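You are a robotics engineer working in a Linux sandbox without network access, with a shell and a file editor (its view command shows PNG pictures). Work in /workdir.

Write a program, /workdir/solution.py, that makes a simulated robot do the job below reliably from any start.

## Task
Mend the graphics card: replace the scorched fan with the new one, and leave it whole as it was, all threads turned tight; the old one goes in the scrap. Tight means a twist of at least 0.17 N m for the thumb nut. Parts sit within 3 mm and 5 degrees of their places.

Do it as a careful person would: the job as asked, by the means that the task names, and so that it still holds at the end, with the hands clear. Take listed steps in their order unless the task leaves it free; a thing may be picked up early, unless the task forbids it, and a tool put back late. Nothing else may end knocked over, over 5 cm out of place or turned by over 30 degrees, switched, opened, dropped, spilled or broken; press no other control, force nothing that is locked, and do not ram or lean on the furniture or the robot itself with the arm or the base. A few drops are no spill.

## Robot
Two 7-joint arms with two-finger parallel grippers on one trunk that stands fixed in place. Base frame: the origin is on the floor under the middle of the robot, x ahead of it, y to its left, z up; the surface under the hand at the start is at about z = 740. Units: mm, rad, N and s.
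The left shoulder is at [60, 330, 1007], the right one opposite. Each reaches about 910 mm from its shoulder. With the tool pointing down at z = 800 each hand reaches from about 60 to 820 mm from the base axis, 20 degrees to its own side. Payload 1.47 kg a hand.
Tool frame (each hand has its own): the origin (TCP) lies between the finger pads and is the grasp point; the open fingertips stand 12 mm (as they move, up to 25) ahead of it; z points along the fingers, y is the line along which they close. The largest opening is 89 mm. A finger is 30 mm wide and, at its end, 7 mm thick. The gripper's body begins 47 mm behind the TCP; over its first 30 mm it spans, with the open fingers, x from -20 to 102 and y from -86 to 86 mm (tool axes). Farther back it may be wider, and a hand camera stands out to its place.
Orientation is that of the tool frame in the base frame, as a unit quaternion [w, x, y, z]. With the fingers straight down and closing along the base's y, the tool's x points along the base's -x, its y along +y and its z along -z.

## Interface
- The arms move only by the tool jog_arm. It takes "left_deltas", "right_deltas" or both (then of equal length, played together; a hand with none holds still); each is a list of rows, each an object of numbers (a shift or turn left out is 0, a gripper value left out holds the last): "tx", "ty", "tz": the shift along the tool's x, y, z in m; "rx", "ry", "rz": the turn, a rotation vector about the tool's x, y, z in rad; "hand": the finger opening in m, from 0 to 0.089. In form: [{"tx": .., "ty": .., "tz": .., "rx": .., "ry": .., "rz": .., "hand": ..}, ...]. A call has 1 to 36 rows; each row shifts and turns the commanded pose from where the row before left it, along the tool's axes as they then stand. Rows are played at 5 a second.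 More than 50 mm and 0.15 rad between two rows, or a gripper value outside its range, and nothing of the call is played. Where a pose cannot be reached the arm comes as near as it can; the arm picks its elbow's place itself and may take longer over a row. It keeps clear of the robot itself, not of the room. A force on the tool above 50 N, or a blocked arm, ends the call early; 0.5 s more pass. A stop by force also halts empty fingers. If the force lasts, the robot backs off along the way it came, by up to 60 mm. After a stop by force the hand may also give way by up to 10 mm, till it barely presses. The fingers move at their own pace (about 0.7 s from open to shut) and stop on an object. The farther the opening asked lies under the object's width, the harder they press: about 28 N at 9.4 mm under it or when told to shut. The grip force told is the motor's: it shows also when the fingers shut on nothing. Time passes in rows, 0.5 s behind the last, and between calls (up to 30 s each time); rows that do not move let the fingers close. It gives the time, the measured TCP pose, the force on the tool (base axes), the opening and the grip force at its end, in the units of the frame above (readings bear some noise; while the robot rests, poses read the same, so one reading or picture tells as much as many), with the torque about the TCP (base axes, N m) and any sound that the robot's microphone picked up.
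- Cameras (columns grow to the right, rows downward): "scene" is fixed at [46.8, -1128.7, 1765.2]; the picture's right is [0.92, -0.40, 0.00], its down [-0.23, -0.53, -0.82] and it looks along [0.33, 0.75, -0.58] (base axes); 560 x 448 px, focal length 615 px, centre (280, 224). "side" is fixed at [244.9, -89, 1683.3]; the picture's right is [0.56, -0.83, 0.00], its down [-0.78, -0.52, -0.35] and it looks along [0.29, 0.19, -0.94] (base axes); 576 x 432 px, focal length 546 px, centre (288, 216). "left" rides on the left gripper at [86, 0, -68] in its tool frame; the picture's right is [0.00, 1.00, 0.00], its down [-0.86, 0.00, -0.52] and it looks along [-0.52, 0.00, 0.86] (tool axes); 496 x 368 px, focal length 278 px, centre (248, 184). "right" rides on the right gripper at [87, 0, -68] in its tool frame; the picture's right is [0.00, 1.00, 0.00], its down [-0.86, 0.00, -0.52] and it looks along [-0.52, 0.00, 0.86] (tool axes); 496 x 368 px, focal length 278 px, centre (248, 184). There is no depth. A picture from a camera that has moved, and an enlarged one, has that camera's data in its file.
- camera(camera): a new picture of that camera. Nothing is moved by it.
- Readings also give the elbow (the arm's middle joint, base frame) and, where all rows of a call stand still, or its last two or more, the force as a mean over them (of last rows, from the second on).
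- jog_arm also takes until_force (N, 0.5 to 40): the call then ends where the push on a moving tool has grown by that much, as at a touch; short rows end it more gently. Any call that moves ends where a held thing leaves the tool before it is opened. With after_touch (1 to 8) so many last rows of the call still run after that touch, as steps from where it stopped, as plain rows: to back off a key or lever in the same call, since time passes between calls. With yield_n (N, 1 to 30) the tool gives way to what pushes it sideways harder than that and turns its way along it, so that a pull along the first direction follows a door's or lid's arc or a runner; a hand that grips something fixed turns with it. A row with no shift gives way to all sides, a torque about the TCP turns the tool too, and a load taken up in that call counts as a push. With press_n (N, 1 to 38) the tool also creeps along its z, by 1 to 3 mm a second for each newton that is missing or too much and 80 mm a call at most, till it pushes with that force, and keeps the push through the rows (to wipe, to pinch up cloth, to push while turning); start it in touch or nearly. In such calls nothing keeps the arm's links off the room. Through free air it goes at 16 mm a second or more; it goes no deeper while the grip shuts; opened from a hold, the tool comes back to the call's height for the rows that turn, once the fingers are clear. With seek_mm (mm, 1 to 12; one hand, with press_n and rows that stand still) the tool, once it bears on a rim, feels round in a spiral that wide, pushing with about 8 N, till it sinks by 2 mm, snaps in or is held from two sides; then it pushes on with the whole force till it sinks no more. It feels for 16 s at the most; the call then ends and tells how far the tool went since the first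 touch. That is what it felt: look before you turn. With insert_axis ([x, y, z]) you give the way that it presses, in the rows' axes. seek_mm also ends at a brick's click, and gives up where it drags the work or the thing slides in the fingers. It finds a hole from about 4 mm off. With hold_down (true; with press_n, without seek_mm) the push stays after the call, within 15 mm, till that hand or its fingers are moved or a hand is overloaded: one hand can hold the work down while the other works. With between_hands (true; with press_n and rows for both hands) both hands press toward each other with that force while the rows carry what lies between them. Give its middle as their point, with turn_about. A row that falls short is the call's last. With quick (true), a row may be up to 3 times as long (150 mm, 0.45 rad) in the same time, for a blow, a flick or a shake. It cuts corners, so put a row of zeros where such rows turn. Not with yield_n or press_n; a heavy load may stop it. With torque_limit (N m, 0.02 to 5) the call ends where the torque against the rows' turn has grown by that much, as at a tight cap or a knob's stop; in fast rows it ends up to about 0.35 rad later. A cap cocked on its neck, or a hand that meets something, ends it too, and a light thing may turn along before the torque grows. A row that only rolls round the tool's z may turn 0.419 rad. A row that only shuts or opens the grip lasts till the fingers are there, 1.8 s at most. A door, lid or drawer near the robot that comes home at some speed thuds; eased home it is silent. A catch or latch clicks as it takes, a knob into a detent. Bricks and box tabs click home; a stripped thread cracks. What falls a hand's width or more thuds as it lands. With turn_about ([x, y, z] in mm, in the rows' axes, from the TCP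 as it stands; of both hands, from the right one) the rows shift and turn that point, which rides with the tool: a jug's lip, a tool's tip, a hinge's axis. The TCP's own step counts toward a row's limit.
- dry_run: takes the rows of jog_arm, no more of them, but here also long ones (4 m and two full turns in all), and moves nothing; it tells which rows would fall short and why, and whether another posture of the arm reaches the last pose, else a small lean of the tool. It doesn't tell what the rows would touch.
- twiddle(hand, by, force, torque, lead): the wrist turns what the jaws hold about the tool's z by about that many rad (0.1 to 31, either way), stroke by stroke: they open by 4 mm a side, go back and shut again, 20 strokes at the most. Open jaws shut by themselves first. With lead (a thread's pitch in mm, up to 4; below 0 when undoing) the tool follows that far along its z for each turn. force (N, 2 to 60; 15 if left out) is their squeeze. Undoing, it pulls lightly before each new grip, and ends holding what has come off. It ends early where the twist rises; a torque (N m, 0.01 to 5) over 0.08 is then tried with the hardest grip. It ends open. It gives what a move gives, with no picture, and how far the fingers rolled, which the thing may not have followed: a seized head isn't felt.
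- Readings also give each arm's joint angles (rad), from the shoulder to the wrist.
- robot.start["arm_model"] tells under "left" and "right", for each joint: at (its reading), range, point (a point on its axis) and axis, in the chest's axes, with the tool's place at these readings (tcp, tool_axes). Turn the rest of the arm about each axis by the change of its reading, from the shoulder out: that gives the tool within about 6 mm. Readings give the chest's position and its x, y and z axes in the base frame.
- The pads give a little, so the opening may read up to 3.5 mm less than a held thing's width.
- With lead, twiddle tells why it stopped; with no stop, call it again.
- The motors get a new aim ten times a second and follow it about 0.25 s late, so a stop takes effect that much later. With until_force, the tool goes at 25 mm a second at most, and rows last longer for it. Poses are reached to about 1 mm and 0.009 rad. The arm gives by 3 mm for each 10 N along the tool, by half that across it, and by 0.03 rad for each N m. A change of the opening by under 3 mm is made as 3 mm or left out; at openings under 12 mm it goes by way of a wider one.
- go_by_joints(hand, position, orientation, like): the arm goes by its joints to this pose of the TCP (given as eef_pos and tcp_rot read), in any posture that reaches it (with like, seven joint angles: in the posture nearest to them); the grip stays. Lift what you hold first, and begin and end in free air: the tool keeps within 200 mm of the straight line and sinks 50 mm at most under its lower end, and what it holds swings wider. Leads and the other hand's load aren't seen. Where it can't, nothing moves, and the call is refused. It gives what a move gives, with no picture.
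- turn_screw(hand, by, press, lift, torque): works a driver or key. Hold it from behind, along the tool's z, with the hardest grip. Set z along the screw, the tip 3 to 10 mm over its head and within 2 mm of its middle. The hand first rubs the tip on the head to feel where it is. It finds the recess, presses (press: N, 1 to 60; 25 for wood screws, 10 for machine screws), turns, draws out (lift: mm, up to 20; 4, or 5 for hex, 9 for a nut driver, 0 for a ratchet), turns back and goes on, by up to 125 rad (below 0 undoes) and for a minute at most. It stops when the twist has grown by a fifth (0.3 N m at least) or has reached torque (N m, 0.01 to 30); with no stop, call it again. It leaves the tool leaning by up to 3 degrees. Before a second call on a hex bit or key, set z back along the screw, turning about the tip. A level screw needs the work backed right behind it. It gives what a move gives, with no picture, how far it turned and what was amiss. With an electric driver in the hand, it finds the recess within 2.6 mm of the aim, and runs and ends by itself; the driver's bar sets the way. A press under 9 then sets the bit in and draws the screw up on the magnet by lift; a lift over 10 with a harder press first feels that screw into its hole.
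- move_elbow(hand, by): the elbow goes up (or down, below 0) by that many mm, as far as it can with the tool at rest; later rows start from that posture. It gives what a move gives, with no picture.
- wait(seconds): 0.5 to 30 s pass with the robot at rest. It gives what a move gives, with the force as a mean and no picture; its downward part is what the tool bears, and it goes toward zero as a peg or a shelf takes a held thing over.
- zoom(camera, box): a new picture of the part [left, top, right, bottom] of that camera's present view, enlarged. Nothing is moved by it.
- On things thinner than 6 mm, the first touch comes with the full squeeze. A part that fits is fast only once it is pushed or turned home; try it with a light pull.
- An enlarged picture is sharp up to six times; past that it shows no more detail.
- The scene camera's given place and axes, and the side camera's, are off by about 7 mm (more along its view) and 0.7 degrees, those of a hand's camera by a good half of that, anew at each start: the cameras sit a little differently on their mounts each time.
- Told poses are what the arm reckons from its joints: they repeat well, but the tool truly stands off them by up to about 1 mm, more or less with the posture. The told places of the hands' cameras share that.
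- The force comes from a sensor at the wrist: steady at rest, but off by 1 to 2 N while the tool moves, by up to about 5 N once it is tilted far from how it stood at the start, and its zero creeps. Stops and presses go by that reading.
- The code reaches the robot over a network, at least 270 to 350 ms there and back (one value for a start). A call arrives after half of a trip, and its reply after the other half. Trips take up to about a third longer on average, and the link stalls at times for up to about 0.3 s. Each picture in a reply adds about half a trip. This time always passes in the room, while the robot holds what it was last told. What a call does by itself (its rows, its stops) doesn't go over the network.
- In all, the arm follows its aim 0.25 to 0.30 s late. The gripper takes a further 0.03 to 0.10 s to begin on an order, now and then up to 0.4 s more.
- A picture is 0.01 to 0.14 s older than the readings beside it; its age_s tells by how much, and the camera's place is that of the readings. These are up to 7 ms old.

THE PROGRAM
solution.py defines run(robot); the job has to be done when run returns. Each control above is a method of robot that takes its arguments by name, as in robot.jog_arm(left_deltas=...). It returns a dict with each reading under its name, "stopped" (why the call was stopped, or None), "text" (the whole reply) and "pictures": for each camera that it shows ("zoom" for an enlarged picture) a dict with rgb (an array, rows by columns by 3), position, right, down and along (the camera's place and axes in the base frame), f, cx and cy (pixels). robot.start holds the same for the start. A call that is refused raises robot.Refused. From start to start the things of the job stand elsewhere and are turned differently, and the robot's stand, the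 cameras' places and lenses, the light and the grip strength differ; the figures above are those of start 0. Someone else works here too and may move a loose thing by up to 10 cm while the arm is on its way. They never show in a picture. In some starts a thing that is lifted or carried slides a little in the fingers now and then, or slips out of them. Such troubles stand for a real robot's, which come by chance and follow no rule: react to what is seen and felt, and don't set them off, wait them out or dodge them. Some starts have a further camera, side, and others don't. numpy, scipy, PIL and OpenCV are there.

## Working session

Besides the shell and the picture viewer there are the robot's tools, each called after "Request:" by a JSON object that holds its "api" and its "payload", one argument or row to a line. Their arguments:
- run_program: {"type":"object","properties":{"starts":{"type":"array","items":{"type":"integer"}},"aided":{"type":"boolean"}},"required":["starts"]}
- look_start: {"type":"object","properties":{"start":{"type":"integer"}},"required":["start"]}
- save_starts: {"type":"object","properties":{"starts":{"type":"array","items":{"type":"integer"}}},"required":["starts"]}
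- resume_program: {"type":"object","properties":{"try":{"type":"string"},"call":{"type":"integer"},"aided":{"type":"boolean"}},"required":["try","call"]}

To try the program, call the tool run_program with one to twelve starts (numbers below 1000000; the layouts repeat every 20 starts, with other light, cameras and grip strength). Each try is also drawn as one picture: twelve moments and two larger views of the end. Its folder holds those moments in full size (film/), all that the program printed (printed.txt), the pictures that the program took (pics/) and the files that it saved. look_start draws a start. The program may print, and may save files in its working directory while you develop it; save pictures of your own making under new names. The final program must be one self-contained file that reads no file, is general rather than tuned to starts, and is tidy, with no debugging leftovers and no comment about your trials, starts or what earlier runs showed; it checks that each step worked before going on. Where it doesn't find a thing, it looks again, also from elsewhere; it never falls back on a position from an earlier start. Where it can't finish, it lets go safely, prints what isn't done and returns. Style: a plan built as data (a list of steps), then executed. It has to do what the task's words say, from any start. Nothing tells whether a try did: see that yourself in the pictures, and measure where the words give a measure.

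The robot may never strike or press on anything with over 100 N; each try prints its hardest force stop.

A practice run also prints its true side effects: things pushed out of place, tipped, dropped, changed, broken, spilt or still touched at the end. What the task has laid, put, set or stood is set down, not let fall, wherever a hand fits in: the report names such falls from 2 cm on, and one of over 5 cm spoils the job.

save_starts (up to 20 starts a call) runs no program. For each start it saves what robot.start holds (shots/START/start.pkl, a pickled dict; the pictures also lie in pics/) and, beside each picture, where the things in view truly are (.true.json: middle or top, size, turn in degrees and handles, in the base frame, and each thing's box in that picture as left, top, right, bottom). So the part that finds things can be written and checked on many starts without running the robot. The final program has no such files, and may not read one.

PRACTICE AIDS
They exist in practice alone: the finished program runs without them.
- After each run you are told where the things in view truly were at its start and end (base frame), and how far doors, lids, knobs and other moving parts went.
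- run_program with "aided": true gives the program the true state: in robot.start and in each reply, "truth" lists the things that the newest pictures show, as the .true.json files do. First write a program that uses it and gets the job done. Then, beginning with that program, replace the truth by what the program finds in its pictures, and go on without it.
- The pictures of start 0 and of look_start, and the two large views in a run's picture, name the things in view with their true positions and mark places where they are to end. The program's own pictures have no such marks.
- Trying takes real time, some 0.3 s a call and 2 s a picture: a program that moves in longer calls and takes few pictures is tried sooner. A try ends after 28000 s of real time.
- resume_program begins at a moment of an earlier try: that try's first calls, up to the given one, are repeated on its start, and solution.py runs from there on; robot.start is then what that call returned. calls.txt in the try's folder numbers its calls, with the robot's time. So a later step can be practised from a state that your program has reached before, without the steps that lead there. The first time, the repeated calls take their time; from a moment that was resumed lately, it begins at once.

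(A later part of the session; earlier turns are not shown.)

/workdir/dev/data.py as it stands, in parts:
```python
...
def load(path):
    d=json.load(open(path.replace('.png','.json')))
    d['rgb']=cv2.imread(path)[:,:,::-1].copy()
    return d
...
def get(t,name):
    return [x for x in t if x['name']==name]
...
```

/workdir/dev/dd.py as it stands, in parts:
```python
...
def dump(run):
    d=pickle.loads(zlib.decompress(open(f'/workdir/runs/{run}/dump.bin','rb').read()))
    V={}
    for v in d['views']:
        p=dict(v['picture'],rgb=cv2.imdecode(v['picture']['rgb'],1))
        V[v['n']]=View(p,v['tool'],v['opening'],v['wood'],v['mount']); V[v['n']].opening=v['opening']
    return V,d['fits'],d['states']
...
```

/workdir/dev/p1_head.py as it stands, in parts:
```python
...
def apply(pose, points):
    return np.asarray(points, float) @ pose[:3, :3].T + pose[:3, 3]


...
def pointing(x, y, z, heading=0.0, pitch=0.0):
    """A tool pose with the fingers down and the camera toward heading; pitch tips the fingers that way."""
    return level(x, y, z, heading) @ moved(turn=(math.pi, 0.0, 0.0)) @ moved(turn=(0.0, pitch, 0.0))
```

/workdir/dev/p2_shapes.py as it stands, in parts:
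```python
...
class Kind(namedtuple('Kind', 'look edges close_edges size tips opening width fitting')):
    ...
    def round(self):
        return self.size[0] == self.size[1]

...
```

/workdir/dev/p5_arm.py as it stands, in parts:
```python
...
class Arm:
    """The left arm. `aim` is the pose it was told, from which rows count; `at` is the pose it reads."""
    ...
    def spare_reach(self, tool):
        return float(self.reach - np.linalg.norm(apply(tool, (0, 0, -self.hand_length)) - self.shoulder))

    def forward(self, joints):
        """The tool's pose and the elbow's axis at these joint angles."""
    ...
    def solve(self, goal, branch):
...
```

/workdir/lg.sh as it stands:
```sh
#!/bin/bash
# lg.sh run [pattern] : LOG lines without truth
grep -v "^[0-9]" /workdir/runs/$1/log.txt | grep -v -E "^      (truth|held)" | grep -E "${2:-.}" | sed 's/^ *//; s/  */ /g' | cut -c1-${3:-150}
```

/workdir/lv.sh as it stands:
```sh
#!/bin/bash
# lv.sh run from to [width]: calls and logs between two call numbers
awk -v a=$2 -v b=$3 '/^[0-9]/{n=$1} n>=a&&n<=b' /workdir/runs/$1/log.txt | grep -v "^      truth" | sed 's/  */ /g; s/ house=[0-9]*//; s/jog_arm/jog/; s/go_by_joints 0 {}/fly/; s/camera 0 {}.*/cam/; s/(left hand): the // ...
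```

```bash
cd /workdir && ./lv.sh 039_start74 205 296 150; grep -n "" runs/039_start74/calls.txt | sed -n 210,222p | cut -c1-300
```

```text
205 588.9 jog 2 {} p=[600.9, 94.9, 820.1] h=26.9 w=32.4 f=[0.3, -0.4, -0.3] 
206 590.0 jog 1 {} p=[600.0, 94.0, 817.1] h=26.9 w=32.4 f=[0.6, -0.2, -0.3] 
207 598.8 jog 30 {} p=[600.5, 94.0, 817.6] h=27.1 w=30.4 f=[0.6, -0.3, 0.0] 
208 607.7 jog 30 {} p=[600.2, 94.2, 817.1] h=27.2 w=30.4 f=[0.5, 0.0, -0.1] 
209 610.2 jog 7 {} p=[600.3, 94.8, 817.1] h=-20.6 w=22.2 f=[1.0, -0.2, 0.1] 
210 611.7 jog 3 {} p=[600.3, 94.8, 817.2] h=-20.5 w=22.2 f=[0.4, 0.0, 0.1] 
211 613.6 jog 5 {} p=[600.3, 94.8, 817.2] h=-20.6 w=22.2 f=[0.9, -0.2, -3.1] 
 [211 614s] pull 2.49 22.2 [ 0.29 0.72 -2. ] grip 28.5
212 615.7 jog 5 {} p=[600.6, 94.1, 817.7] h=27.1 w=30.4 f=[0.4, -0.2, -0.2] 
213 618.0 jog 5 {'torque_limit': 0.1} p=[600.4, 94.4, 817.4] h=-20.6 w=22.2 f=[-3.7, 1.5, 7.0] 
214 620.5 jog 5 {} p=[599.6, 94.5, 817.4] h=27.2 w=30.4 f=[0.0, 0.0, 0.0] 
215 622.9 jog 5 {'torque_limit': 0.1} p=[599.8, 95.0, 817.2] h=-20.3 w=22.2 f=[-5.5, 2.3, 7.8] 
216 625.4 jog 5 {} p=[599.6, 94.5, 817.1] h=27.2 w=30.4 f=[0.2, 0.1, -0.1] 
217 627.5 jog 5 {'torque_limit': 0.1} p=[599.6, 94.8, 817.3] h=-20.3 w=22.2 f=[-5.0, 2.2, 7.5] 
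218 630.0 jog 5 {} p=[599.6, 94.3, 817.3] h=27.1 w=30.4 f=[0.2, -0.2, -0.2] 
219 632.1 jog 5 {'torque_limit': 0.1} p=[599.8, 95.0, 817.1] h=-20.3 w=22.2 f=[-5.5, 2.3, 7.5] 
220 634.6 jog 5 {} p=[599.7, 94.3, 817.1] h=27.3 w=30.4 f=[0.2, 0.1, -0.2] 
221 636.7 jog 5 {'torque_limit': 0.1} p=[600.1, 94.8, 817.1] h=-20.4 w=22.2 f=[-4.5, 2.0, 5.9] 
222 639.2 jog 5 {} p=[600.2, 94.0, 818.0] h=27.3 w=30.4 f=[0.1, 0.0, -0.2] 
223 641.3 jog 5 {'torque_limit': 0.1} p=[600.5, 94.5, 817.5] h=-20.3 w=22.2 f=[-1.9, 1.5, 6.2] 
224 643.9 jog 5 {} p=[599.6, 94.3, 817.7] h=27.2 w=29.6 f=[0.2, 0.1, -0.2] 
225 646.0 jog 5 {'torque_limit': 0.1} p=[599.8, 94.9, 817.7] h=-20.4 w=22.2 f=[-5.1, 2.7, 7.3] 
226 648.5 jog 5 {} p=[599.8, 93.9, 817.1] h=27.2 w=29.6 f=[0.1, -0.1, -0.4] 
227 650.6 jog 5 {'torque_limit': 0.1} p=[600.4, 94.6, 817.4] h=-20.4 w=22.2 f=[-2.5, 0.8, 6.0] 
228 653.1 jog 5 {} p=[599.8, 93.9, 818.0] h=27.4 w=29.6 f=[0.1, -0.1, -0.1] 
229 655.6 jog 5 {'torque_limit': 0.1} p=[599.9, 95.2, 817.9] h=-20.1 w=22.2 f=[-4.4, 2.3, 7.3] 
230 658.3 jog 5 {} p=[600.2, 93.9, 817.4] h=27.2 w=29.6 f=[0.2, 0.0, -0.3] 
231 660.4 jog 5 {'torque_limit': 0.1} p=[600.2, 95.0, 817.2] h=-20.2 w=22.2 f=[-3.6, 1.2, 6.9] 
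232 662.9 jog 5 {} p=[600.0, 94.2, 817.8] h=27.2 w=29.6 f=[0.2, -0.4, -0.2] 
233 665.0 jog 5 {'torque_limit': 0.1} p=[600.0, 95.2, 817.8] h=-20.3 w=21.8 f=[-3.6, 2.4, 6.9] 
234 667.5 jog 5 {} p=[600.4, 94.1, 817.1] h=27.0 w=29.6 f=[0.6, 0.1, -0.5] 
235 669.6 jog 5 {'torque_limit': 0.1} p=[600.5, 95.1, 817.2] h=-20.3 w=22.2 f=[-2.4, 2.0, 5.0] 
236 672.1 jog 5 {} p=[600.1, 94.2, 817.7] h=27.0 w=29.6 f=[0.1, 0.0, -0.3] 
237 674.2 jog 5 {'torque_limit': 0.1} p=[600.2, 95.4, 817.5] h=-20.1 w=21.8 f=[-5.2, 2.7, 7.3] 
238 676.7 jog 5 {} p=[600.6, 94.0, 817.9] h=27.2 w=29.6 f=[0.1, -0.3, -0.1] 
239 678.8 jog 5 {'torque_limit': 0.1} p=[600.1, 95.6, 817.8] h=-20.3 w=22.2 f=[-3.5, 2.7, 6.5] 
240 681.3 jog 5 {} p=[600.2, 94.5, 817.1] h=27.1 w=29.6 f=[0.3, -0.2, 0.0] 
241 683.5 jog 5 {'torque_limit': 0.1} p=[600.4, 95.4, 817.1] h=-20.3 w=22.2 f=[-3.5, 2.8, 6.9] 
242 686.0 jog 5 {} p=[599.7, 94.0, 817.8] h=27.2 w=29.6 f=[0.2, -0.2, -0.4] 
243 688.1 jog 5 {'torque_limit': 0.1} p=[600.0, 95.5, 817.7] h=-20.2 w=22.2 f=[-4.6, 2.6, 7.2] 
244 690.6 jog 5 {} p=[600.1, 93.9, 817.6] h=27.2 w=29.6 f=[0.1, 0.0, -0.3] 
245 692.7 jog 5 {'torque_limit': 0.1} p=[600.3, 95.7, 817.9] h=-20.4 w=22.2 f=[-3.6, 2.4, 6.6] 
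246 695.3 jog 5 {} p=[599.5, 94.5, 816.9] h=27.2 w=29.6 f=[-0.2, 0.0, -0.2] 
247 697.4 jog 5 {'torque_limit': 0.1} p=[600.0, 95.9, 817.6] h=-20.3 w=22.2 f=[-3.8, 2.4, 7.0] 
248 699.9 jog 5 {} p=[599.9, 94.1, 817.0] h=27.0 w=29.6 f=[0.2, 0.3, -0.1] 
249 702.0 jog 5 {'torque_limit': 0.1} p=[600.4, 95.8, 816.9] h=-20.4 w=22.2 f=[-4.3, 1.7, 6.8] 
250 704.5 jog 5 {} p=[599.3, 94.3, 817.3] h=27.1 w=29.6 f=[0.4, 0.1, -0.3] 
251 706.6 jog 5 {'torque_limit': 0.1} p=[600.0, 96.1, 817.4] h=-20.4 w=22.2 f=[-6.0, 3.2, 8.6] 
252 709.1 jog 5 {} p=[599.9, 93.7, 817.9] h=27.2 w=29.6 f=[0.2, -0.1, 0.1] 
253 711.2 jog 5 {'torque_limit': 0.1} p=[600.1, 96.1, 817.9] h=-20.2 w=22.2 f=[-3.7, 2.9, 6.4] 
254 713.8 jog 5 {} p=[600.4, 94.2, 817.0] h=27.0 w=29.6 f=[0.0, 0.0, -0.5] 
255 715.9 jog 5 {'torque_limit': 0.1} p=[600.6, 96.0, 816.8] h=-20.4 w=22.2 f=[-3.5, 2.2, 6.6] 
256 718.4 jog 5 {} p=[600.4, 94.0, 817.8] h=27.2 w=29.6 f=[0.2, -0.2, -0.2] 
257 720.5 jog 5 {'torque_limit': 0.1} p=[600.7, 95.9, 817.5] h=-20.4 w=21.8 f=[-2.9, 2.9, 6.5] 
258 723.0 jog 5 {} p=[599.8, 94.2, 817.9] h=27.2 w=29.6 f=[0.2, 0.0, 0.1] 
259 725.4 jog 5 {'torque_limit': 0.1} p=[600.5, 96.6, 817.9] h=-20.3 w=22.2 f=[-3.4, 3.6, 7.2] 
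260 728.0 jog 5 {} p=[600.1, 94.8, 817.2] h=27.2 w=29.6 f=[-0.1, 0.0, -0.7] 
261 730.5 jog 5 {'torque_limit': 0.1} p=[600.6, 96.5, 817.4] h=-20.1 w=22.2 f=[-4.5, 4.2, 7.8] 
262 733.0 jog 5 {} p=[599.9, 94.0, 817.4] h=27.0 w=29.6 f=[0.0, -0.1, 0.0] 
263 735.1 jog 5 {'torque_limit': 0.1} p=[600.4, 96.8, 817.5] h=-20.1 w=22.2 f=[-3.7, 3.8, 7.0] 
264 737.6 jog 5 {} p=[600.4, 94.2, 817.1] h=27.2 w=29.6 f=[0.3, 0.0, 0.1] 
265 740.1 jog 5 {'torque_limit': 0.1} p=[600.4, 96.8, 817.2] h=-20.3 w=22.2 f=[-4.7, 3.4, 7.6] 
266 742.6 jog 5 {} p=[599.9, 94.1, 817.1] h=27.1 w=29.6 f=[0.0, -0.3, -0.4] 
267 744.7 jog 5 {'torque_limit': 0.1} p=[600.9, 96.7, 817.2] h=-20.2 w=22.2 f=[-4.3, 4.1, 7.4] 
268 747.3 jog 5 {} p=[600.3, 94.3, 817.7] h=27.1 w=29.6 f=[0.5, 0.3, -0.2] 
269 749.4 jog 5 {'torque_limit': 0.1} p=[600.5, 97.0, 818.0] h=-20.2 w=22.2 f=[-3.9, 3.7, 7.1] 
270 751.9 jog 5 {} p=[599.7, 94.5, 817.0] h=27.2 w=29.6 f=[0.1, 0.0, -0.2] 
271 754.0 jog 5 {'torque_limit': 0.1} p=[600.8, 97.1, 817.6] h=-20.1 w=22.2 f=[-4.3, 4.1, 7.3] 
272 756.5 jog 5 {} p=[600.2, 93.8, 817.7] h=27.0 w=29.6 f=[0.3, -0.2, 0.0] 
273 758.7 jog 5 {'torque_limit': 0.1} p=[600.5, 97.5, 817.8] h=-19.9 w=22.2 f=[-4.4, 3.9, 7.6] 
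274 762.1 jog 5 {} p=[600.0, 94.2, 816.4] h=27.0 w=29.6 f=[0.1, -0.4, -0.2] 
275 764.2 jog 5 {'torque_limit': 0.1} p=[600.5, 97.8, 816.2] h=-19.8 w=22.2 f=[-3.1, 3.6, 6.9] 
276 766.7 jog 5 {} p=[599.4, 94.3, 816.9] h=27.0 w=29.6 f=[0.0, -0.2, -0.2] 
277 769.2 jog 5 {'torque_limit': 0.1} p=[601.3, 97.3, 817.0] h=-20.1 w=22.2 f=[-1.9, 3.8, 7.0] 
278 771.9 jog 5 {} p=[600.1, 94.3, 816.4] h=27.2 w=29.6 f=[0.3, -0.2, -0.4] 
279 774.0 jog 5 {'torque_limit': 0.1} p=[601.2, 97.7, 816.8] h=-20.1 w=22.2 f=[-1.6, 3.5, 6.6] 
280 776.5 jog 5 {} p=[600.2, 93.8, 816.4] h=27.1 w=29.6 f=[0.3, 0.0, -0.4] 
281 778.7 jog 5 {'torque_limit': 0.1} p=[600.7, 98.5, 816.5] h=-20.0 w=22.2 f=[-3.2, 5.1, 7.5] 
282 781.2 jog 5 {} p=[600.0, 94.3, 816.4] h=27.0 w=29.6 f=[0.2, -0.3, -0.2] 
283 783.5 jog 5 {'torque_limit': 0.1} p=[601.5, 98.3, 816.5] h=-20.0 w=22.2 f=[-1.4, 4.8, 6.5] 
284 786.0 jog 5 {} p=[600.2, 94.7, 816.2] h=27.2 w=29.6 f=[0.3, 0.2, -0.1] 
285 788.5 jog 5 {'torque_limit': 0.1} p=[601.3, 98.1, 816.6] h=-20.1 w=22.2 f=[0.4, 3.7, 6.3] 
286 791.0 jog 5 {} p=[600.2, 94.2, 816.1] h=27.1 w=29.6 f=[0.2, -0.3, -0.1] 
287 793.1 jog 5 {'torque_limit': 0.1} p=[601.3, 98.7, 816.7] h=-20.0 w=22.2 f=[-3.5, 4.2, 7.8] 
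288 795.6 jog 5 {} p=[599.9, 94.2, 816.5] h=27.1 w=29.6 f=[0.3, -0.2, -0.2] 
289 798.2 jog 5 {'torque_limit': 0.1} p=[601.4, 98.5, 816.8] h=-20.0 w=22.2 f=[-1.7, 5.0, 7.3] 
290 800.9 jog 5 {} p=[599.7, 94.3, 816.4] h=27.1 w=29.6 f=[0.2, -0.9, -0.4] 
291 803.0 jog 5 {'torque_limit': 0.1} p=[601.8, 98.7, 816.7] h=-20.0 w=22.2 f=[-2.3, 4.7, 7.0] 
292 804.9 jog 2 {} p=[601.8, 98.8, 816.7] h=-20.0 w=29.6 f=[-0.1, -0.2, 0.0] 
293 807.0 jog 6 {} p=[597.5, 89.7, 812.7] h=26.8 w=29.6 f=[0.1, -0.3, -0.4] 
 [293 807s] SETBACK the arm did not get there: None
294 808.2 jog 1 {} p=[598.3, 90.1, 813.3] h=26.8 w=29.6 f=[0.2, -0.4, -0.2] 
295 809.7 jog 2 {} p=[598.3, 90.1, 813.3] h=26.8 w=35.5 f=[0.2, -0.3, -0.1] 
296 811.1 jog 3 {} p=[597.9, 89.8, 837.2] h=26.8 w=35.5 f=[0.2, -0.1, -0.1] 
210:210 611.7 s jog_arm
211:211 613.6 s jog_arm
212:212 615.7 s jog_arm
213:213 618.0 s jog_arm
214:214 620.5 s jog_arm
215:215 622.9 s jog_arm
216:216 625.4 s jog_arm
217:217 627.5 s jog_arm
218:218 630.0 s jog_arm
219:219 632.1 s jog_arm
220:220 634.6 s jog_arm
221:221 636.7 s jog_arm
222:222 639.2 s jog_arm
```

```bash
cd /workdir && for s in 71 72 73 75 76; do echo == $s; ./lg.sh 039_start$s "SETBACK|DROP|inspect" 170 | head -14; done
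```

```text
== 71
[40 72s] inspect new fan [496. 358. 740.] [497.7 357.4 739.3] 5.9 0.83 flat 0.74 621 askew [497.4 357.4 739.3] 0.4 0.69 654
[116 422s] DROP shroud from [486. 151. 793.] card [-0. 0. 52.] to [486.0, 152.0, 784.0] tilt 0 width 0.0
[116 422s] SETBACK dropped
[125 435s] inspect shroud [486. 152. 756.] [484. 150.6 763.4] 9.4 0.96 flat 0.08 74 askew [485.6 151.8 765.7] 0.3 0.83 327
[163 507s] DROP old fan from [442. -58. 760.] card [206. -58. 19.] to [442.0, -58.0, 754.0] tilt 0 width 0.0
[163 507s] SETBACK dropped
[173 521s] inspect old fan [442. -58. 740.] [443. -56.7 739.8] 2.2 0.74 flat 0.3 210 askew [442.5 -57.2 743.1] 0.3 0.8 310
[191 550s] DROP new fan from [496. 357. 768.] card [-201. 32. 28.] to [497.0, 358.0, 750.0] tilt 0 width 0.0
[191 550s] SETBACK dropped
[201 565s] inspect new fan [496. 358. 740.] [496.9 357.7 740.3] 4.8 0.83 flat 0.79 639 askew [496.7 357.8 739.7] 0.5 0.84 666
[222 598s] DROP new fan from [482. 199. 792.] card [-47. 0. 52.] to [481.0, 198.0, 778.0] tilt 0 width 0.0
[222 598s] SETBACK dropped
[232 612s] inspect new fan [470. 210. 788.] [491.4 221.2 775.3] 26.0 0.46 flat 0.14 136 askew [486.9 217.9 773.5] 31.0 0.21 176
[238 622s] SETBACK go_by_joints was refused: it found no way there; nothing moved
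== 72
[34 60s] SETBACK go_by_joints was refused: it found no way there; nothing moved
[43 74s] SETBACK go_by_joints was refused: it found no way there; nothing moved
[52 85s] SETBACK go_by_joints was refused: it found no way there; nothing moved
[61 99s] SETBACK go_by_joints was refused: it found no way there; nothing moved
[70 111s] SETBACK go_by_joints was refused: it found no way there; nothing moved
[79 123s] SETBACK go_by_joints was refused: it found no way there; nothing moved
[88 135s] SETBACK go_by_joints was refused: it found no way there; nothing moved
[97 148s] SETBACK go_by_joints was refused: it found no way there; nothing moved
== 73
[40 69s] inspect new fan [704. 90. 740.] [704.6 91.1 742.1] 2.5 0.87 flat 0.85 698 askew [704.9 90.7 740.6] 1.0 0.87 693
[106 393s] DROP far nut from [632. 36. 774.] card [ 62. 108. 34.] to [632.0, 36.0, 748.0] tilt 0 width 0.0
[106 393s] SETBACK dropped
[116 407s] inspect far nut [632. 36. 740.] [638.6 29.6 740.8] 35.6 0.92 flat 0.68 283 askew [632. 35.7 739.2] 2.0 0.78 298
[166 500s] DROP new fan from [513. 181. 811.] card [-42. -48. 70.] to [569.0, 155.0, 785.0] tilt 13 width 0.0
[166 500s] SETBACK dropped
[177 515s] inspect new fan [560. 190. 788.] [554.4 198.5 753.9] 23.0 0.42 flat 0.13 131 askew [558.4 198.6 741.6] 27.8 0.2 156
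[183 524s] SETBACK go_by_joints was refused: it found no way there; nothing moved
[192 536s] inspect new fan [558. 190. 788.] [553.7 197.5 756.3] 21.4 0.43 flat 0.15 134 askew [557.8 197. 753.9] 23.7 0.18 149
[198 544s] SETBACK go_by_joints was refused: it found no way there; nothing moved
[207 557s] inspect new fan [558. 190. 788.] [558. 208.6 749.4] 33.3 0.45 flat 0.15 128 askew [559.3 208.9 740.1] 34.3 0.15 141
[213 565s] SETBACK go_by_joints was refused: it found no way there; nothing moved
[222 578s] inspect new fan [560. 190. 788.] [553.3 192.7 767.4] 7.9 0.42 flat 0.15 141 askew [557.4 189.3 768.4] 17.5 0.14 128
[228 586s] SETBACK go_by_joints was refused: it found no way there; nothing moved
== 75
[40 69s] inspect new fan [624. 406. 739.] [624.6 405.5 736.7] 6.2 0.88 flat 0.77 673 askew [624.6 405.7 739.5] 0.7 0.87 698
[72 225s] DROP near nut from [528. 364. 806.] card [-158. -33. 67.] to [506.0, 325.0, 750.0] tilt 47 width 0.0
[72 225s] SETBACK dropped
[81 238s] inspect near nut [508. 326. 739.] [503.9 327.4 735. ] 22.9 0.75 flat 0.42 176 askew [500.9 322.6 744.1] 49.6 0.74 342
[87 251s] SETBACK the fingers met something on the way to the near nut
[98 266s] inspect near nut [618. 188. 755.] [626.5 176.1 739.1] 5.6 0.33 flat 0.17 94 askew [604.4 206.9 782.6] 0.7 0.0 99
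[110 281s] inspect near nut [ 688. -332. 771.] [ 694.6 -347.8 747.5] 20.5 0.63 flat 0.12 71 askew [ 697.5 -355.8 742.5] 11.5 0.24 103
[122 300s] SETBACK go_by_joints was refused: it found no way there; nothing moved
[131 312s] inspect near nut [618. 188. 755.] [625.5 178.5 742. ] 3.5 0.33 flat 0.18 112 askew [604.5 206.5 782.3] 0.4 0.0 103
[143 327s] inspect near nut [ 690. -344. 755.] [ 696.6 -349.4 745.2] 26.2 0.62 flat 0.2 91 askew [ 701.2 -357.1 738.3] 4.0 0.27 100
[157 346s] inspect near nut [ 692. -348. 755.] [ 693.6 -345.4 753.5] 20.6 0.65 flat 0.17 73 askew [ 698.8 -353.5 742.6] 10.2 0.26 105
[161 352s] SETBACK go_by_joints was refused: it found no way there; nothing moved
[170 366s] inspect near nut [618. 188. 755.] [623. 181.3 746.1] 1.4 0.33 flat 0.0 30 askew [604.4 206.9 782.6] 0.9 0.0 83
[182 381s] inspect near nut [ 688. -334. 771.] [ 695.1 -348. 748.5] 23.6 0.58 flat 0.22 84 askew [ 704.2 -355.5 740.7] 12.8 0.22 100
== 76
[40 67s] inspect new fan [594. 220. 740.] [594. 220.2 741. ] 4.1 0.83 flat 0.9 720 askew [593.8 219.5 739.4] 0.3 0.93 729
[106 386s] DROP far nut from [480. 36. 769.] card [159. 51. 29.] to [479.0, 36.0, 750.0] tilt 47 width 0.0
[106 386s] SETBACK dropped
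[116 399s] inspect far nut [478. 32. 740.] [486.6 39.7 739.6] 48.5 0.75 flat 0.31 182 askew [482.5 40.8 744.7] 48.0 0.9 368
[121 409s] SETBACK the fingers met something on the way to the far nut
[131 422s] inspect far nut [478. 32. 740.] [486.3 38.7 739.8] 48.6 0.61 flat 0.39 181 askew [482.4 41. 744.1] 48.1 0.88 352
[136 432s] SETBACK the fingers met something on the way to the far nut
[146 445s] inspect far nut [478. 32. 740.] [486.4 38.3 740. ] 48.6 0.74 flat 0.38 180 askew [482.4 40.8 744.5] 48.8 0.83 344
[151 455s] SETBACK the fingers met something on the way to the far nut
[161 468s] inspect far nut [478. 32. 740.] [485.9 38.3 740.3] 48.5 0.71 flat 0.26 165 askew [482.4 40.6 744.7] 47.9 0.9 356
[166 478s] SETBACK the fingers met something on the way to the far nut
[176 493s] inspect far nut [478. 32. 740.] [485.8 38.3 740.2] 48.5 0.66 flat 0.3 168 askew [482.7 40.6 744.4] 47.9 0.84 339
[181 503s] SETBACK the fingers met something on the way to the far nut
[191 516s] inspect far nut [478. 32. 740.] [486.5 38.3 739.7] 48.6 0.65 flat 0.38 186 askew [482.6 40.6 744.4] 48.2 0.88 356
```

```bash
cd /workdir && ./lg.sh "036_start56" "touch|ran down" 100; for s in 60 61 62 63 64 65 66 67 68 69 70; do ./lg.sh 036_start$s "touch" 100 | awk '{printf "%s ", $4}'; echo; done; cat dev/data.py; ls shots | head -30
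```

```text
[21 44s] touch -0.4 [-0.3, 0.1, 0.6]
0.0 0.0 -0.1 
-0.1 -0.1 -0.1 
0.0 -0.3 -0.4 
-0.8 0.1 0.1 
0.3 -0.3 0.3 
0.5 -0.1 -0.1 
0.0 0.0 -0.3 
0.0 0.1 0.1 
0.1 0.1 -0.1 
-0.4 0.1 0.2 
-0.4 0.1 -0.1 
import json,glob,cv2,numpy as np
def load(path):
    d=json.load(open(path.replace('.png','.json')))
    d['rgb']=cv2.imread(path)[:,:,::-1].copy()
    return d
def survey(s,run='015'):
    fs=sorted(glob.glob(f'/workdir/runs/{run}_start{s}/pics/*left.png'))[1:]
    t=json.load(open(f'/workdir/runs/{run}_start{s}/truth.json'))
    return [load(f) for f in fs], list(t.values())
def get(t,name):
    return [x for x in t if x['name']==name]
def mont(ims,cols):
    h=max(i.shape[0] for i in ims); w=max(i.shape[1] for i in ims)
    rows=(len(ims)+cols-1)//cols
    o=np.zeros((rows*h,cols*w,3),np.uint8)
    for k,i in enumerate(ims):
        if i.ndim==2: i=np.dstack([i]*3)
        o[k//cols*h:k//cols*h+i.shape[0],k%cols*w:k%cols*w+i.shape[1]]=i
    return o
def save(ims,cols,name='/workdir/t.png'):
    cv2.imwrite(name,mont([np.clip(i,0,255).astype(np.uint8) for i in ims],cols)[:,:,::-1])
0
1
10
11
12
13
14
15
16
17
18
19
2
3
4
5
6
7
8
9
```

```bash
cd /workdir/dev && cat > t_reach.py <<'E'
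from dd import *
import pickle
class R: pass
r=R(); r.start=pickle.load(open('/workdir/shots/12/start.pkl','rb'))
a=Arm(r)
print(a.model['range'], a.hand_length, a.reach, a.shoulder)
for pitch in (0.5,0.2):
  for y in (-100,50,200,350,430):
    for x in (400,350,300,250):
        g=pointing(x,y,890,0,pitch); j=a.solve(g,1); t,ax=a.forward(j)
        print(pitch,x,y,'err',round(np.linalg.norm(t[:3,3]-g[:3,3]),1),j,'wrist',apply(g,(0,0,-a.hand_length)).round(), round(a.reach-a.spare_reach(g)))
E
python3 t_reach.py; cd ..; ./lv.sh 039_start72 22 43 150
```

```text
[[-3.05  3.05]
 [-2.02  2.06]
 [-3.05  3.05]
 [-0.05  3.16]
 [-3.05  3.05]
 [-1.66  3.11]
 [-3.05  3.05]] 246.84064 724.8229074645026 [  59.8  329.9 1007. ]
0.5 400 -100 err 0.0 [ 2.14  0.51 -1.19  2.15  0.07  0.53  1.01] wrist [ 282. -100. 1107.] 494
0.5 350 -100 err 0.0 [ 2.37  0.48 -1.31  2.23  0.03  0.55  1.12] wrist [ 232. -100. 1107.] 474
0.5 300 -100 err 0.0 [ 2.59  0.47 -1.42  2.29 -0.    0.59  1.23] wrist [ 182. -100. 1107.] 458
0.5 250 -100 err 0.0 [ 2.79  0.47 -1.51  2.33 -0.03  0.64  1.34] wrist [ 132. -100. 1107.] 447
0.5 400 50 err 0.0 [ 2.7   0.49 -1.85  2.61  0.25  0.35  0.68] wrist [ 282.   50. 1107.] 371
0.5 350 50 err 0.0 [ 3.    0.54 -2.04  2.7   0.18  0.4   0.83] wrist [ 232.   50. 1107.] 343
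0.5 300 50 err 1.2 [ 3.    0.99 -1.85  2.72  0.84  0.69  0.46] wrist [ 182.   50. 1107.] 321
0.5 250 50 err 0.2 [ 2.93  2.01 -1.87  2.7   1.37  1.61  0.24] wrist [ 132.   50. 1107.] 306
0.5 400 200 err 0.0 [ 2.91  0.63 -2.28  2.9   0.64  0.31  0.05] wrist [ 282.  200. 1107.] 276
0.5 350 200 err 0.6 [ 3.    0.96 -2.19  3.    0.89  0.55 -0.01] wrist [ 232.  200. 1107.] 237
0.5 300 200 err 0.5 [ 3.    1.68 -1.97  3.07  1.22  1.21 -0.08] wrist [ 182.  200. 1107.] 204
0.5 250 200 err 11.0 [ 3.    2.01 -2.04  3.06  1.15  1.61 -0.05] wrist [ 132.  200. 1107.] 179
0.5 400 350 err 0.0 [ 2.54  0.74 -2.41  2.95  1.09  0.47 -0.82] wrist [ 282.  350. 1107.] 244
0.5 350 350 err 1.1 [ 2.6   1.09 -2.44  3.11  1.06  0.71 -0.75] wrist [ 232.  350. 1107.] 200
0.5 300 350 err 10.3 [ 1.97  2.01 -2.23  3.11  1.34  1.83 -1.  ] wrist [ 182.  350. 1107.] 159
0.5 250 350 err 22.7 [ 1.83  2.01 -2.51  3.11  1.05  1.96 -1.13] wrist [ 132.  350. 1107.] 124
0.5 400 430 err 0.0 [ 2.13  0.7  -2.36  2.87  1.22  0.62 -1.22] wrist [ 282.  430. 1107.] 263
0.5 350 430 err 0.0 [ 2.25  0.91 -2.54  3.03  1.11  0.73 -1.18] wrist [ 232.  430. 1107.] 222
0.5 300 430 err 2.2 [ 1.84  1.46 -2.37  3.11  1.25  1.37 -1.35] wrist [ 182.  430. 1107.] 187
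0.5 250 430 err 6.9 [ 1.15  2.01 -2.41  3.11  1.27  2.19 -1.7 ] wrist [ 132.  430. 1107.] 158
0.2 400 -100 err 0.0 [ 1.95  0.53 -1.11  1.96  0.42  0.84  0.66] wrist [ 351. -100. 1132.] 534
0.2 350 -100 err 0.0 [ 2.18  0.5  -1.24  2.07  0.41  0.83  0.73] wrist [ 301. -100. 1132.] 509
0.2 300 -100 err 0.0 [ 2.42  0.48 -1.37  2.16  0.4   0.82  0.82] wrist [ 251. -100. 1132.] 487
0.2 250 -100 err 0.0 [ 2.64  0.47 -1.49  2.23  0.39  0.83  0.92] wrist [ 201. -100. 1132.] 469
0.2 400 50 err 0.0 [ 2.45  0.47 -1.75  2.4   0.51  0.74  0.36] wrist [ 351.   50. 1132.] 423
0.2 350 50 err 0.0 [ 2.78  0.51 -1.96  2.52  0.49  0.74  0.45] wrist [ 301.   50. 1132.] 390
0.2 300 50 err 0.1 [ 3.    0.62 -2.07  2.61  0.55  0.8   0.51] wrist [ 251.   50. 1132.] 361
0.2 250 50 err 0.7 [ 3.    0.99 -1.98  2.64  0.87  1.06  0.37] wrist [ 201.   50. 1132.] 337
0.2 400 200 err 0.0 [ 2.63  0.59 -2.2   2.67  0.61  0.74 -0.05] wrist [ 351.  200. 1132.] 342
0.2 350 200 err 0.0 [ 2.91  0.72 -2.39  2.81  0.56  0.78  0.05] wrist [ 301.  200. 1132.] 301
0.2 300 200 err 0.3 [ 3.    1.   -2.37  2.92  0.69  0.97  0.03] wrist [ 251.  200. 1132.] 263
0.2 250 200 err 0.5 [ 3.    1.44 -2.27  2.99  0.87  1.34 -0.02] wrist [ 201.  200. 1132.] 229
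0.2 400 350 err 0.0 [ 2.28  0.66 -2.32  2.74  0.71  0.8  -0.59] wrist [ 351.  350. 1132.] 317
0.2 350 350 err 0.0 [ 2.47  0.84 -2.5   2.9   0.67  0.88 -0.57] wrist [ 301.  350. 1132.] 272
0.2 300 350 err 0.0 [ 2.59  1.12 -2.62  3.03  0.61  1.04 -0.54] wrist [ 251.  350. 1132.] 229
0.2 250 350 err 0.8 [ 2.36  1.63 -2.5   3.11  0.78  1.51 -0.76] wrist [ 201.  350. 1132.] 190
0.2 400 430 err 0.0 [ 1.95  0.62 -2.25  2.69  0.77  0.83 -0.88] wrist [ 351.  430. 1132.] 332
0.2 350 430 err 0.0 [ 2.1   0.77 -2.44  2.83  0.74  0.89 -0.92] wrist [ 301.  430. 1132.] 289
0.2 300 430 err 0.0 [ 2.16  0.98 -2.57  2.96  0.7   1.02 -0.96] wrist [ 251.  430. 1132.] 249
0.2 250 430 err 0.0 [ 2.1   1.26 -2.65  3.07  0.66  1.23 -1.06] wrist [ 201.  430. 1132.] 213
22 43.9 jog 1 {} p=[570.5, 143.5, 836.1] h=-0.9 w=0.0 f=[-0.1, 0.0, -0.3] 
23 46.6 fly p=[519.9, 260.0, 1059.7] h=-0.1 w=0.0 f=[-0.8, 0.3, 0.1] 
24 46.6 cam
25 49.0 fly p=[620.1, 139.8, 1060.1] h=-0.1 w=0.0 f=[-1.0, 0.4, 0.3] 
26 49.0 cam
27 51.2 fly p=[489.6, -10.1, 1060.0] h=0.1 w=0.0 f=[-1.1, 0.2, 0.1] 
28 51.2 cam
 [28 51s] spot card [572. 144.] -92 1.0
 [28 51s] spot tray [396. 12.] -6 0.91
 [28 51s] STEP find the new fan
29 55.3 fly p=[519.7, 260.8, 1059.9] h=-0.0 w=0.0 f=[-0.7, 0.2, 0.4] 
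30 55.3 cam
31 57.8 fly p=[620.0, 140.0, 1059.7] h=-0.1 w=0.0 f=[-0.9, 0.3, 0.2] 
32 57.8 cam
33 60.0 fly p=[490.1, -10.1, 1059.9] h=0.1 w=0.0 f=[-0.8, 0.2, 0.1] 
34 60.0 cam
 [34 60s] SETBACK go_by_joints was refused: it found no way there; nothing moved
35 62.1 jog 1 {} p=[489.9, -10.2, 1059.8] h=0.1 w=0.0 f=[-0.6, 0.3, 0.1] 
36 63.6 jog 2 {} p=[489.9, -10.2, 1059.8] h=0.1 w=6.1 f=[-0.8, 0.4, 0.0] 
37 65.1 jog 2 {} p=[489.9, -10.1, 1059.8] h=0.1 w=0.0 f=[-0.8, 0.3, -0.1] 
38 68.0 fly p=[520.0, 259.2, 1060.0] h=-0.3 w=0.0 f=[-1.1, 0.1, 0.0] 
39 68.0 cam
40 71.2 fly p=[619.9, 139.6, 1059.8] h=0.1 w=0.0 f=[-1.0, 0.3, 0.1] 
41 71.2 cam
42 73.5 fly p=[489.7, -9.4, 1059.5] h=0.0 w=0.0 f=[-1.1, 0.1, -0.1] 
43 73.5 cam
 [43 74s] SETBACK go_by_joints was refused: it found no way there; nothing moved
```

```bash
cd /workdir/dev && cat > t_reach2.py <<'E'
from dd import *
import pickle,glob
sh=np.array([59.8,329.9,1007.])
rows=[]
for r in sorted(glob.glob('/workdir/runs/0[23]*/dump.bin')):
    try: d=pickle.loads(zlib.decompress(open(r,'rb').read()))
    except Exception as e: continue
    for v in d['views']:
        w=apply(v['tool'],(0,0,-246.8)); rows.append((np.linalg.norm(w-sh),*w,*v['tool'][:3,3],r.split('/')[-2]))
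for k in (0,1):
    seen=set()
    for x in sorted(rows,key=lambda x:x[k]):
        key=tuple(np.round(np.array(x[1:4])/10))
        if key in seen: continue
        seen.add(key); print(np.round(x[:7]),x[7])
        if len(seen)>9: break
    print()
E
python3 t_reach2.py; python3 - <<'E'
import json,glob
for s in range(20):
    t=json.load(open(glob.glob(f'/workdir/shots/{s}/pics/*scene.true.json')[0]))
    t=t if isinstance(t,list) else t.get('things',t)
    print(s,[(x['name'][:9],[round(v) for v in x.get('centre',x.get('top'))][:2]) for x in t if x['name'] in ('fan','graphics card','scrap tray')])
E
```

```text
[ 227.  246.  224. 1082.  244.  224.  836.] 026_start26
[ 238.  263.  254. 1106.  382.  254.  890.] 039_start71
[ 239.  264.  255. 1106.  382.  254.  890.] 039_start71
[ 241.  277.  300. 1106.  396.  301.  890.] 028_start51
[ 243.  278.  372. 1105.  397.  372.  890.] 036_start56
[ 247.  281.  377. 1105.  400.  377.  888.] 039_start75
[ 247.  268.  223. 1086.  269.  222.  839.] 036_start66
[ 247.  282.  376. 1105.  400.  377.  889.] 039_start75
[ 249.  278.  262. 1106.  396.  262.  890.] 036_start56
[ 250.  282.  268. 1105.  401.  268.  889.] 039_start75

[ 483.  223. -113. 1107.  342. -113.  890.] 039_start71
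[ 384.  223.   -3. 1107.  342.   -3.  890.] 039_start71
[ 227.  246.  224. 1082.  244.  224.  836.] 026_start26
[ 449.  253.  -58. 1126.  372.  -58.  910.] 028_start51
[ 416.  261.  -20. 1106.  380.  -19.  890.] 039_start76
[ 328.  261.   91. 1106.  380.   91.  890.] 039_start76
[ 238.  263.  254. 1106.  382.  254.  890.] 039_start71
[ 412.  263.  -14. 1107.  382.  -14.  890.] 039_start76
[ 239.  264.  255. 1106.  382.  254.  890.] 039_start71
[ 325.  264.   96. 1106.  383.   96.  890.] 039_start76

0 [('graphics ', [506, 137]), ('fan', [545, 372]), ('fan', [499, 89]), ('scrap tra', [550, -98])]
1 [('graphics ', [554, 207]), ('fan', [566, 420]), ('fan', [554, 159]), ('scrap tra', [544, -12])]
2 [('graphics ', [633, 116]), ('fan', [602, 348]), ('fan', [638, 69]), ('scrap tra', [485, -19])]
3 [('graphics ', [694, 130]), ('fan', [599, 337]), ('fan', [688, 82]), ('scrap tra', [593, -96])]
4 [('graphics ', [511, 136]), ('fan', [555, 378]), ('fan', [537, 96]), ('scrap tra', [599, -95])]
5 [('graphics ', [577, 175]), ('fan', [783, 117]), ('fan', [561, 129]), ('scrap tra', [606, -54])]
6 [('graphics ', [418, 194]), ('fan', [570, 193]), ('fan', [416, 146]), ('scrap tra', [490, -62])]
7 [('graphics ', [612, 174]), ('fan', [720, 385]), ('fan', [641, 136]), ('scrap tra', [563, -50])]
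8 [('graphics ', [706, 129]), ('fan', [556, 94]), ('fan', [708, 81]), ('scrap tra', [597, -124])]
9 [('graphics ', [481, 117]), ('fan', [628, 147]), ('fan', [487, 69]), ('scrap tra', [589, -103])]
10 [('graphics ', [708, 214]), ('fan', [517, 219]), ('fan', [706, 166]), ('scrap tra', [541, -54])]
11 [('graphics ', [486, 151]), ('fan', [497, 357]), ('fan', [489, 103]), ('scrap tra', [440, -59])]
12 [('graphics ', [569, 144]), ('fan', [407, 196]), ('fan', [570, 96]), ('scrap tra', [395, 9])]
13 [('graphics ', [545, 125]), ('fan', [705, 91]), ('fan', [531, 79]), ('scrap tra', [521, -88])]
14 [('graphics ', [642, 97]), ('fan', [651, 325]), ('fan', [646, 49]), ('scrap tra', [562, -125])]
15 [('graphics ', [562, 205]), ('fan', [625, 404]), ('fan', [564, 157]), ('scrap tra', [717, 41])]
16 [('graphics ', [433, 198]), ('fan', [593, 220]), ('fan', [433, 150]), ('scrap tra', [622, 59])]
17 [('graphics ', [536, 179]), ('fan', [493, 417]), ('fan', [547, 133]), ('scrap tra', [498, -48])]
18 [('graphics ', [574, 117]), ('fan', [687, 374]), ('fan', [566, 70]), ('scrap tra', [689, -123])]
19 [('graphics ', [591, 185]), ('fan', [713, 385]), ('fan', [561, 148]), ('scrap tra', [660, -46])]
```

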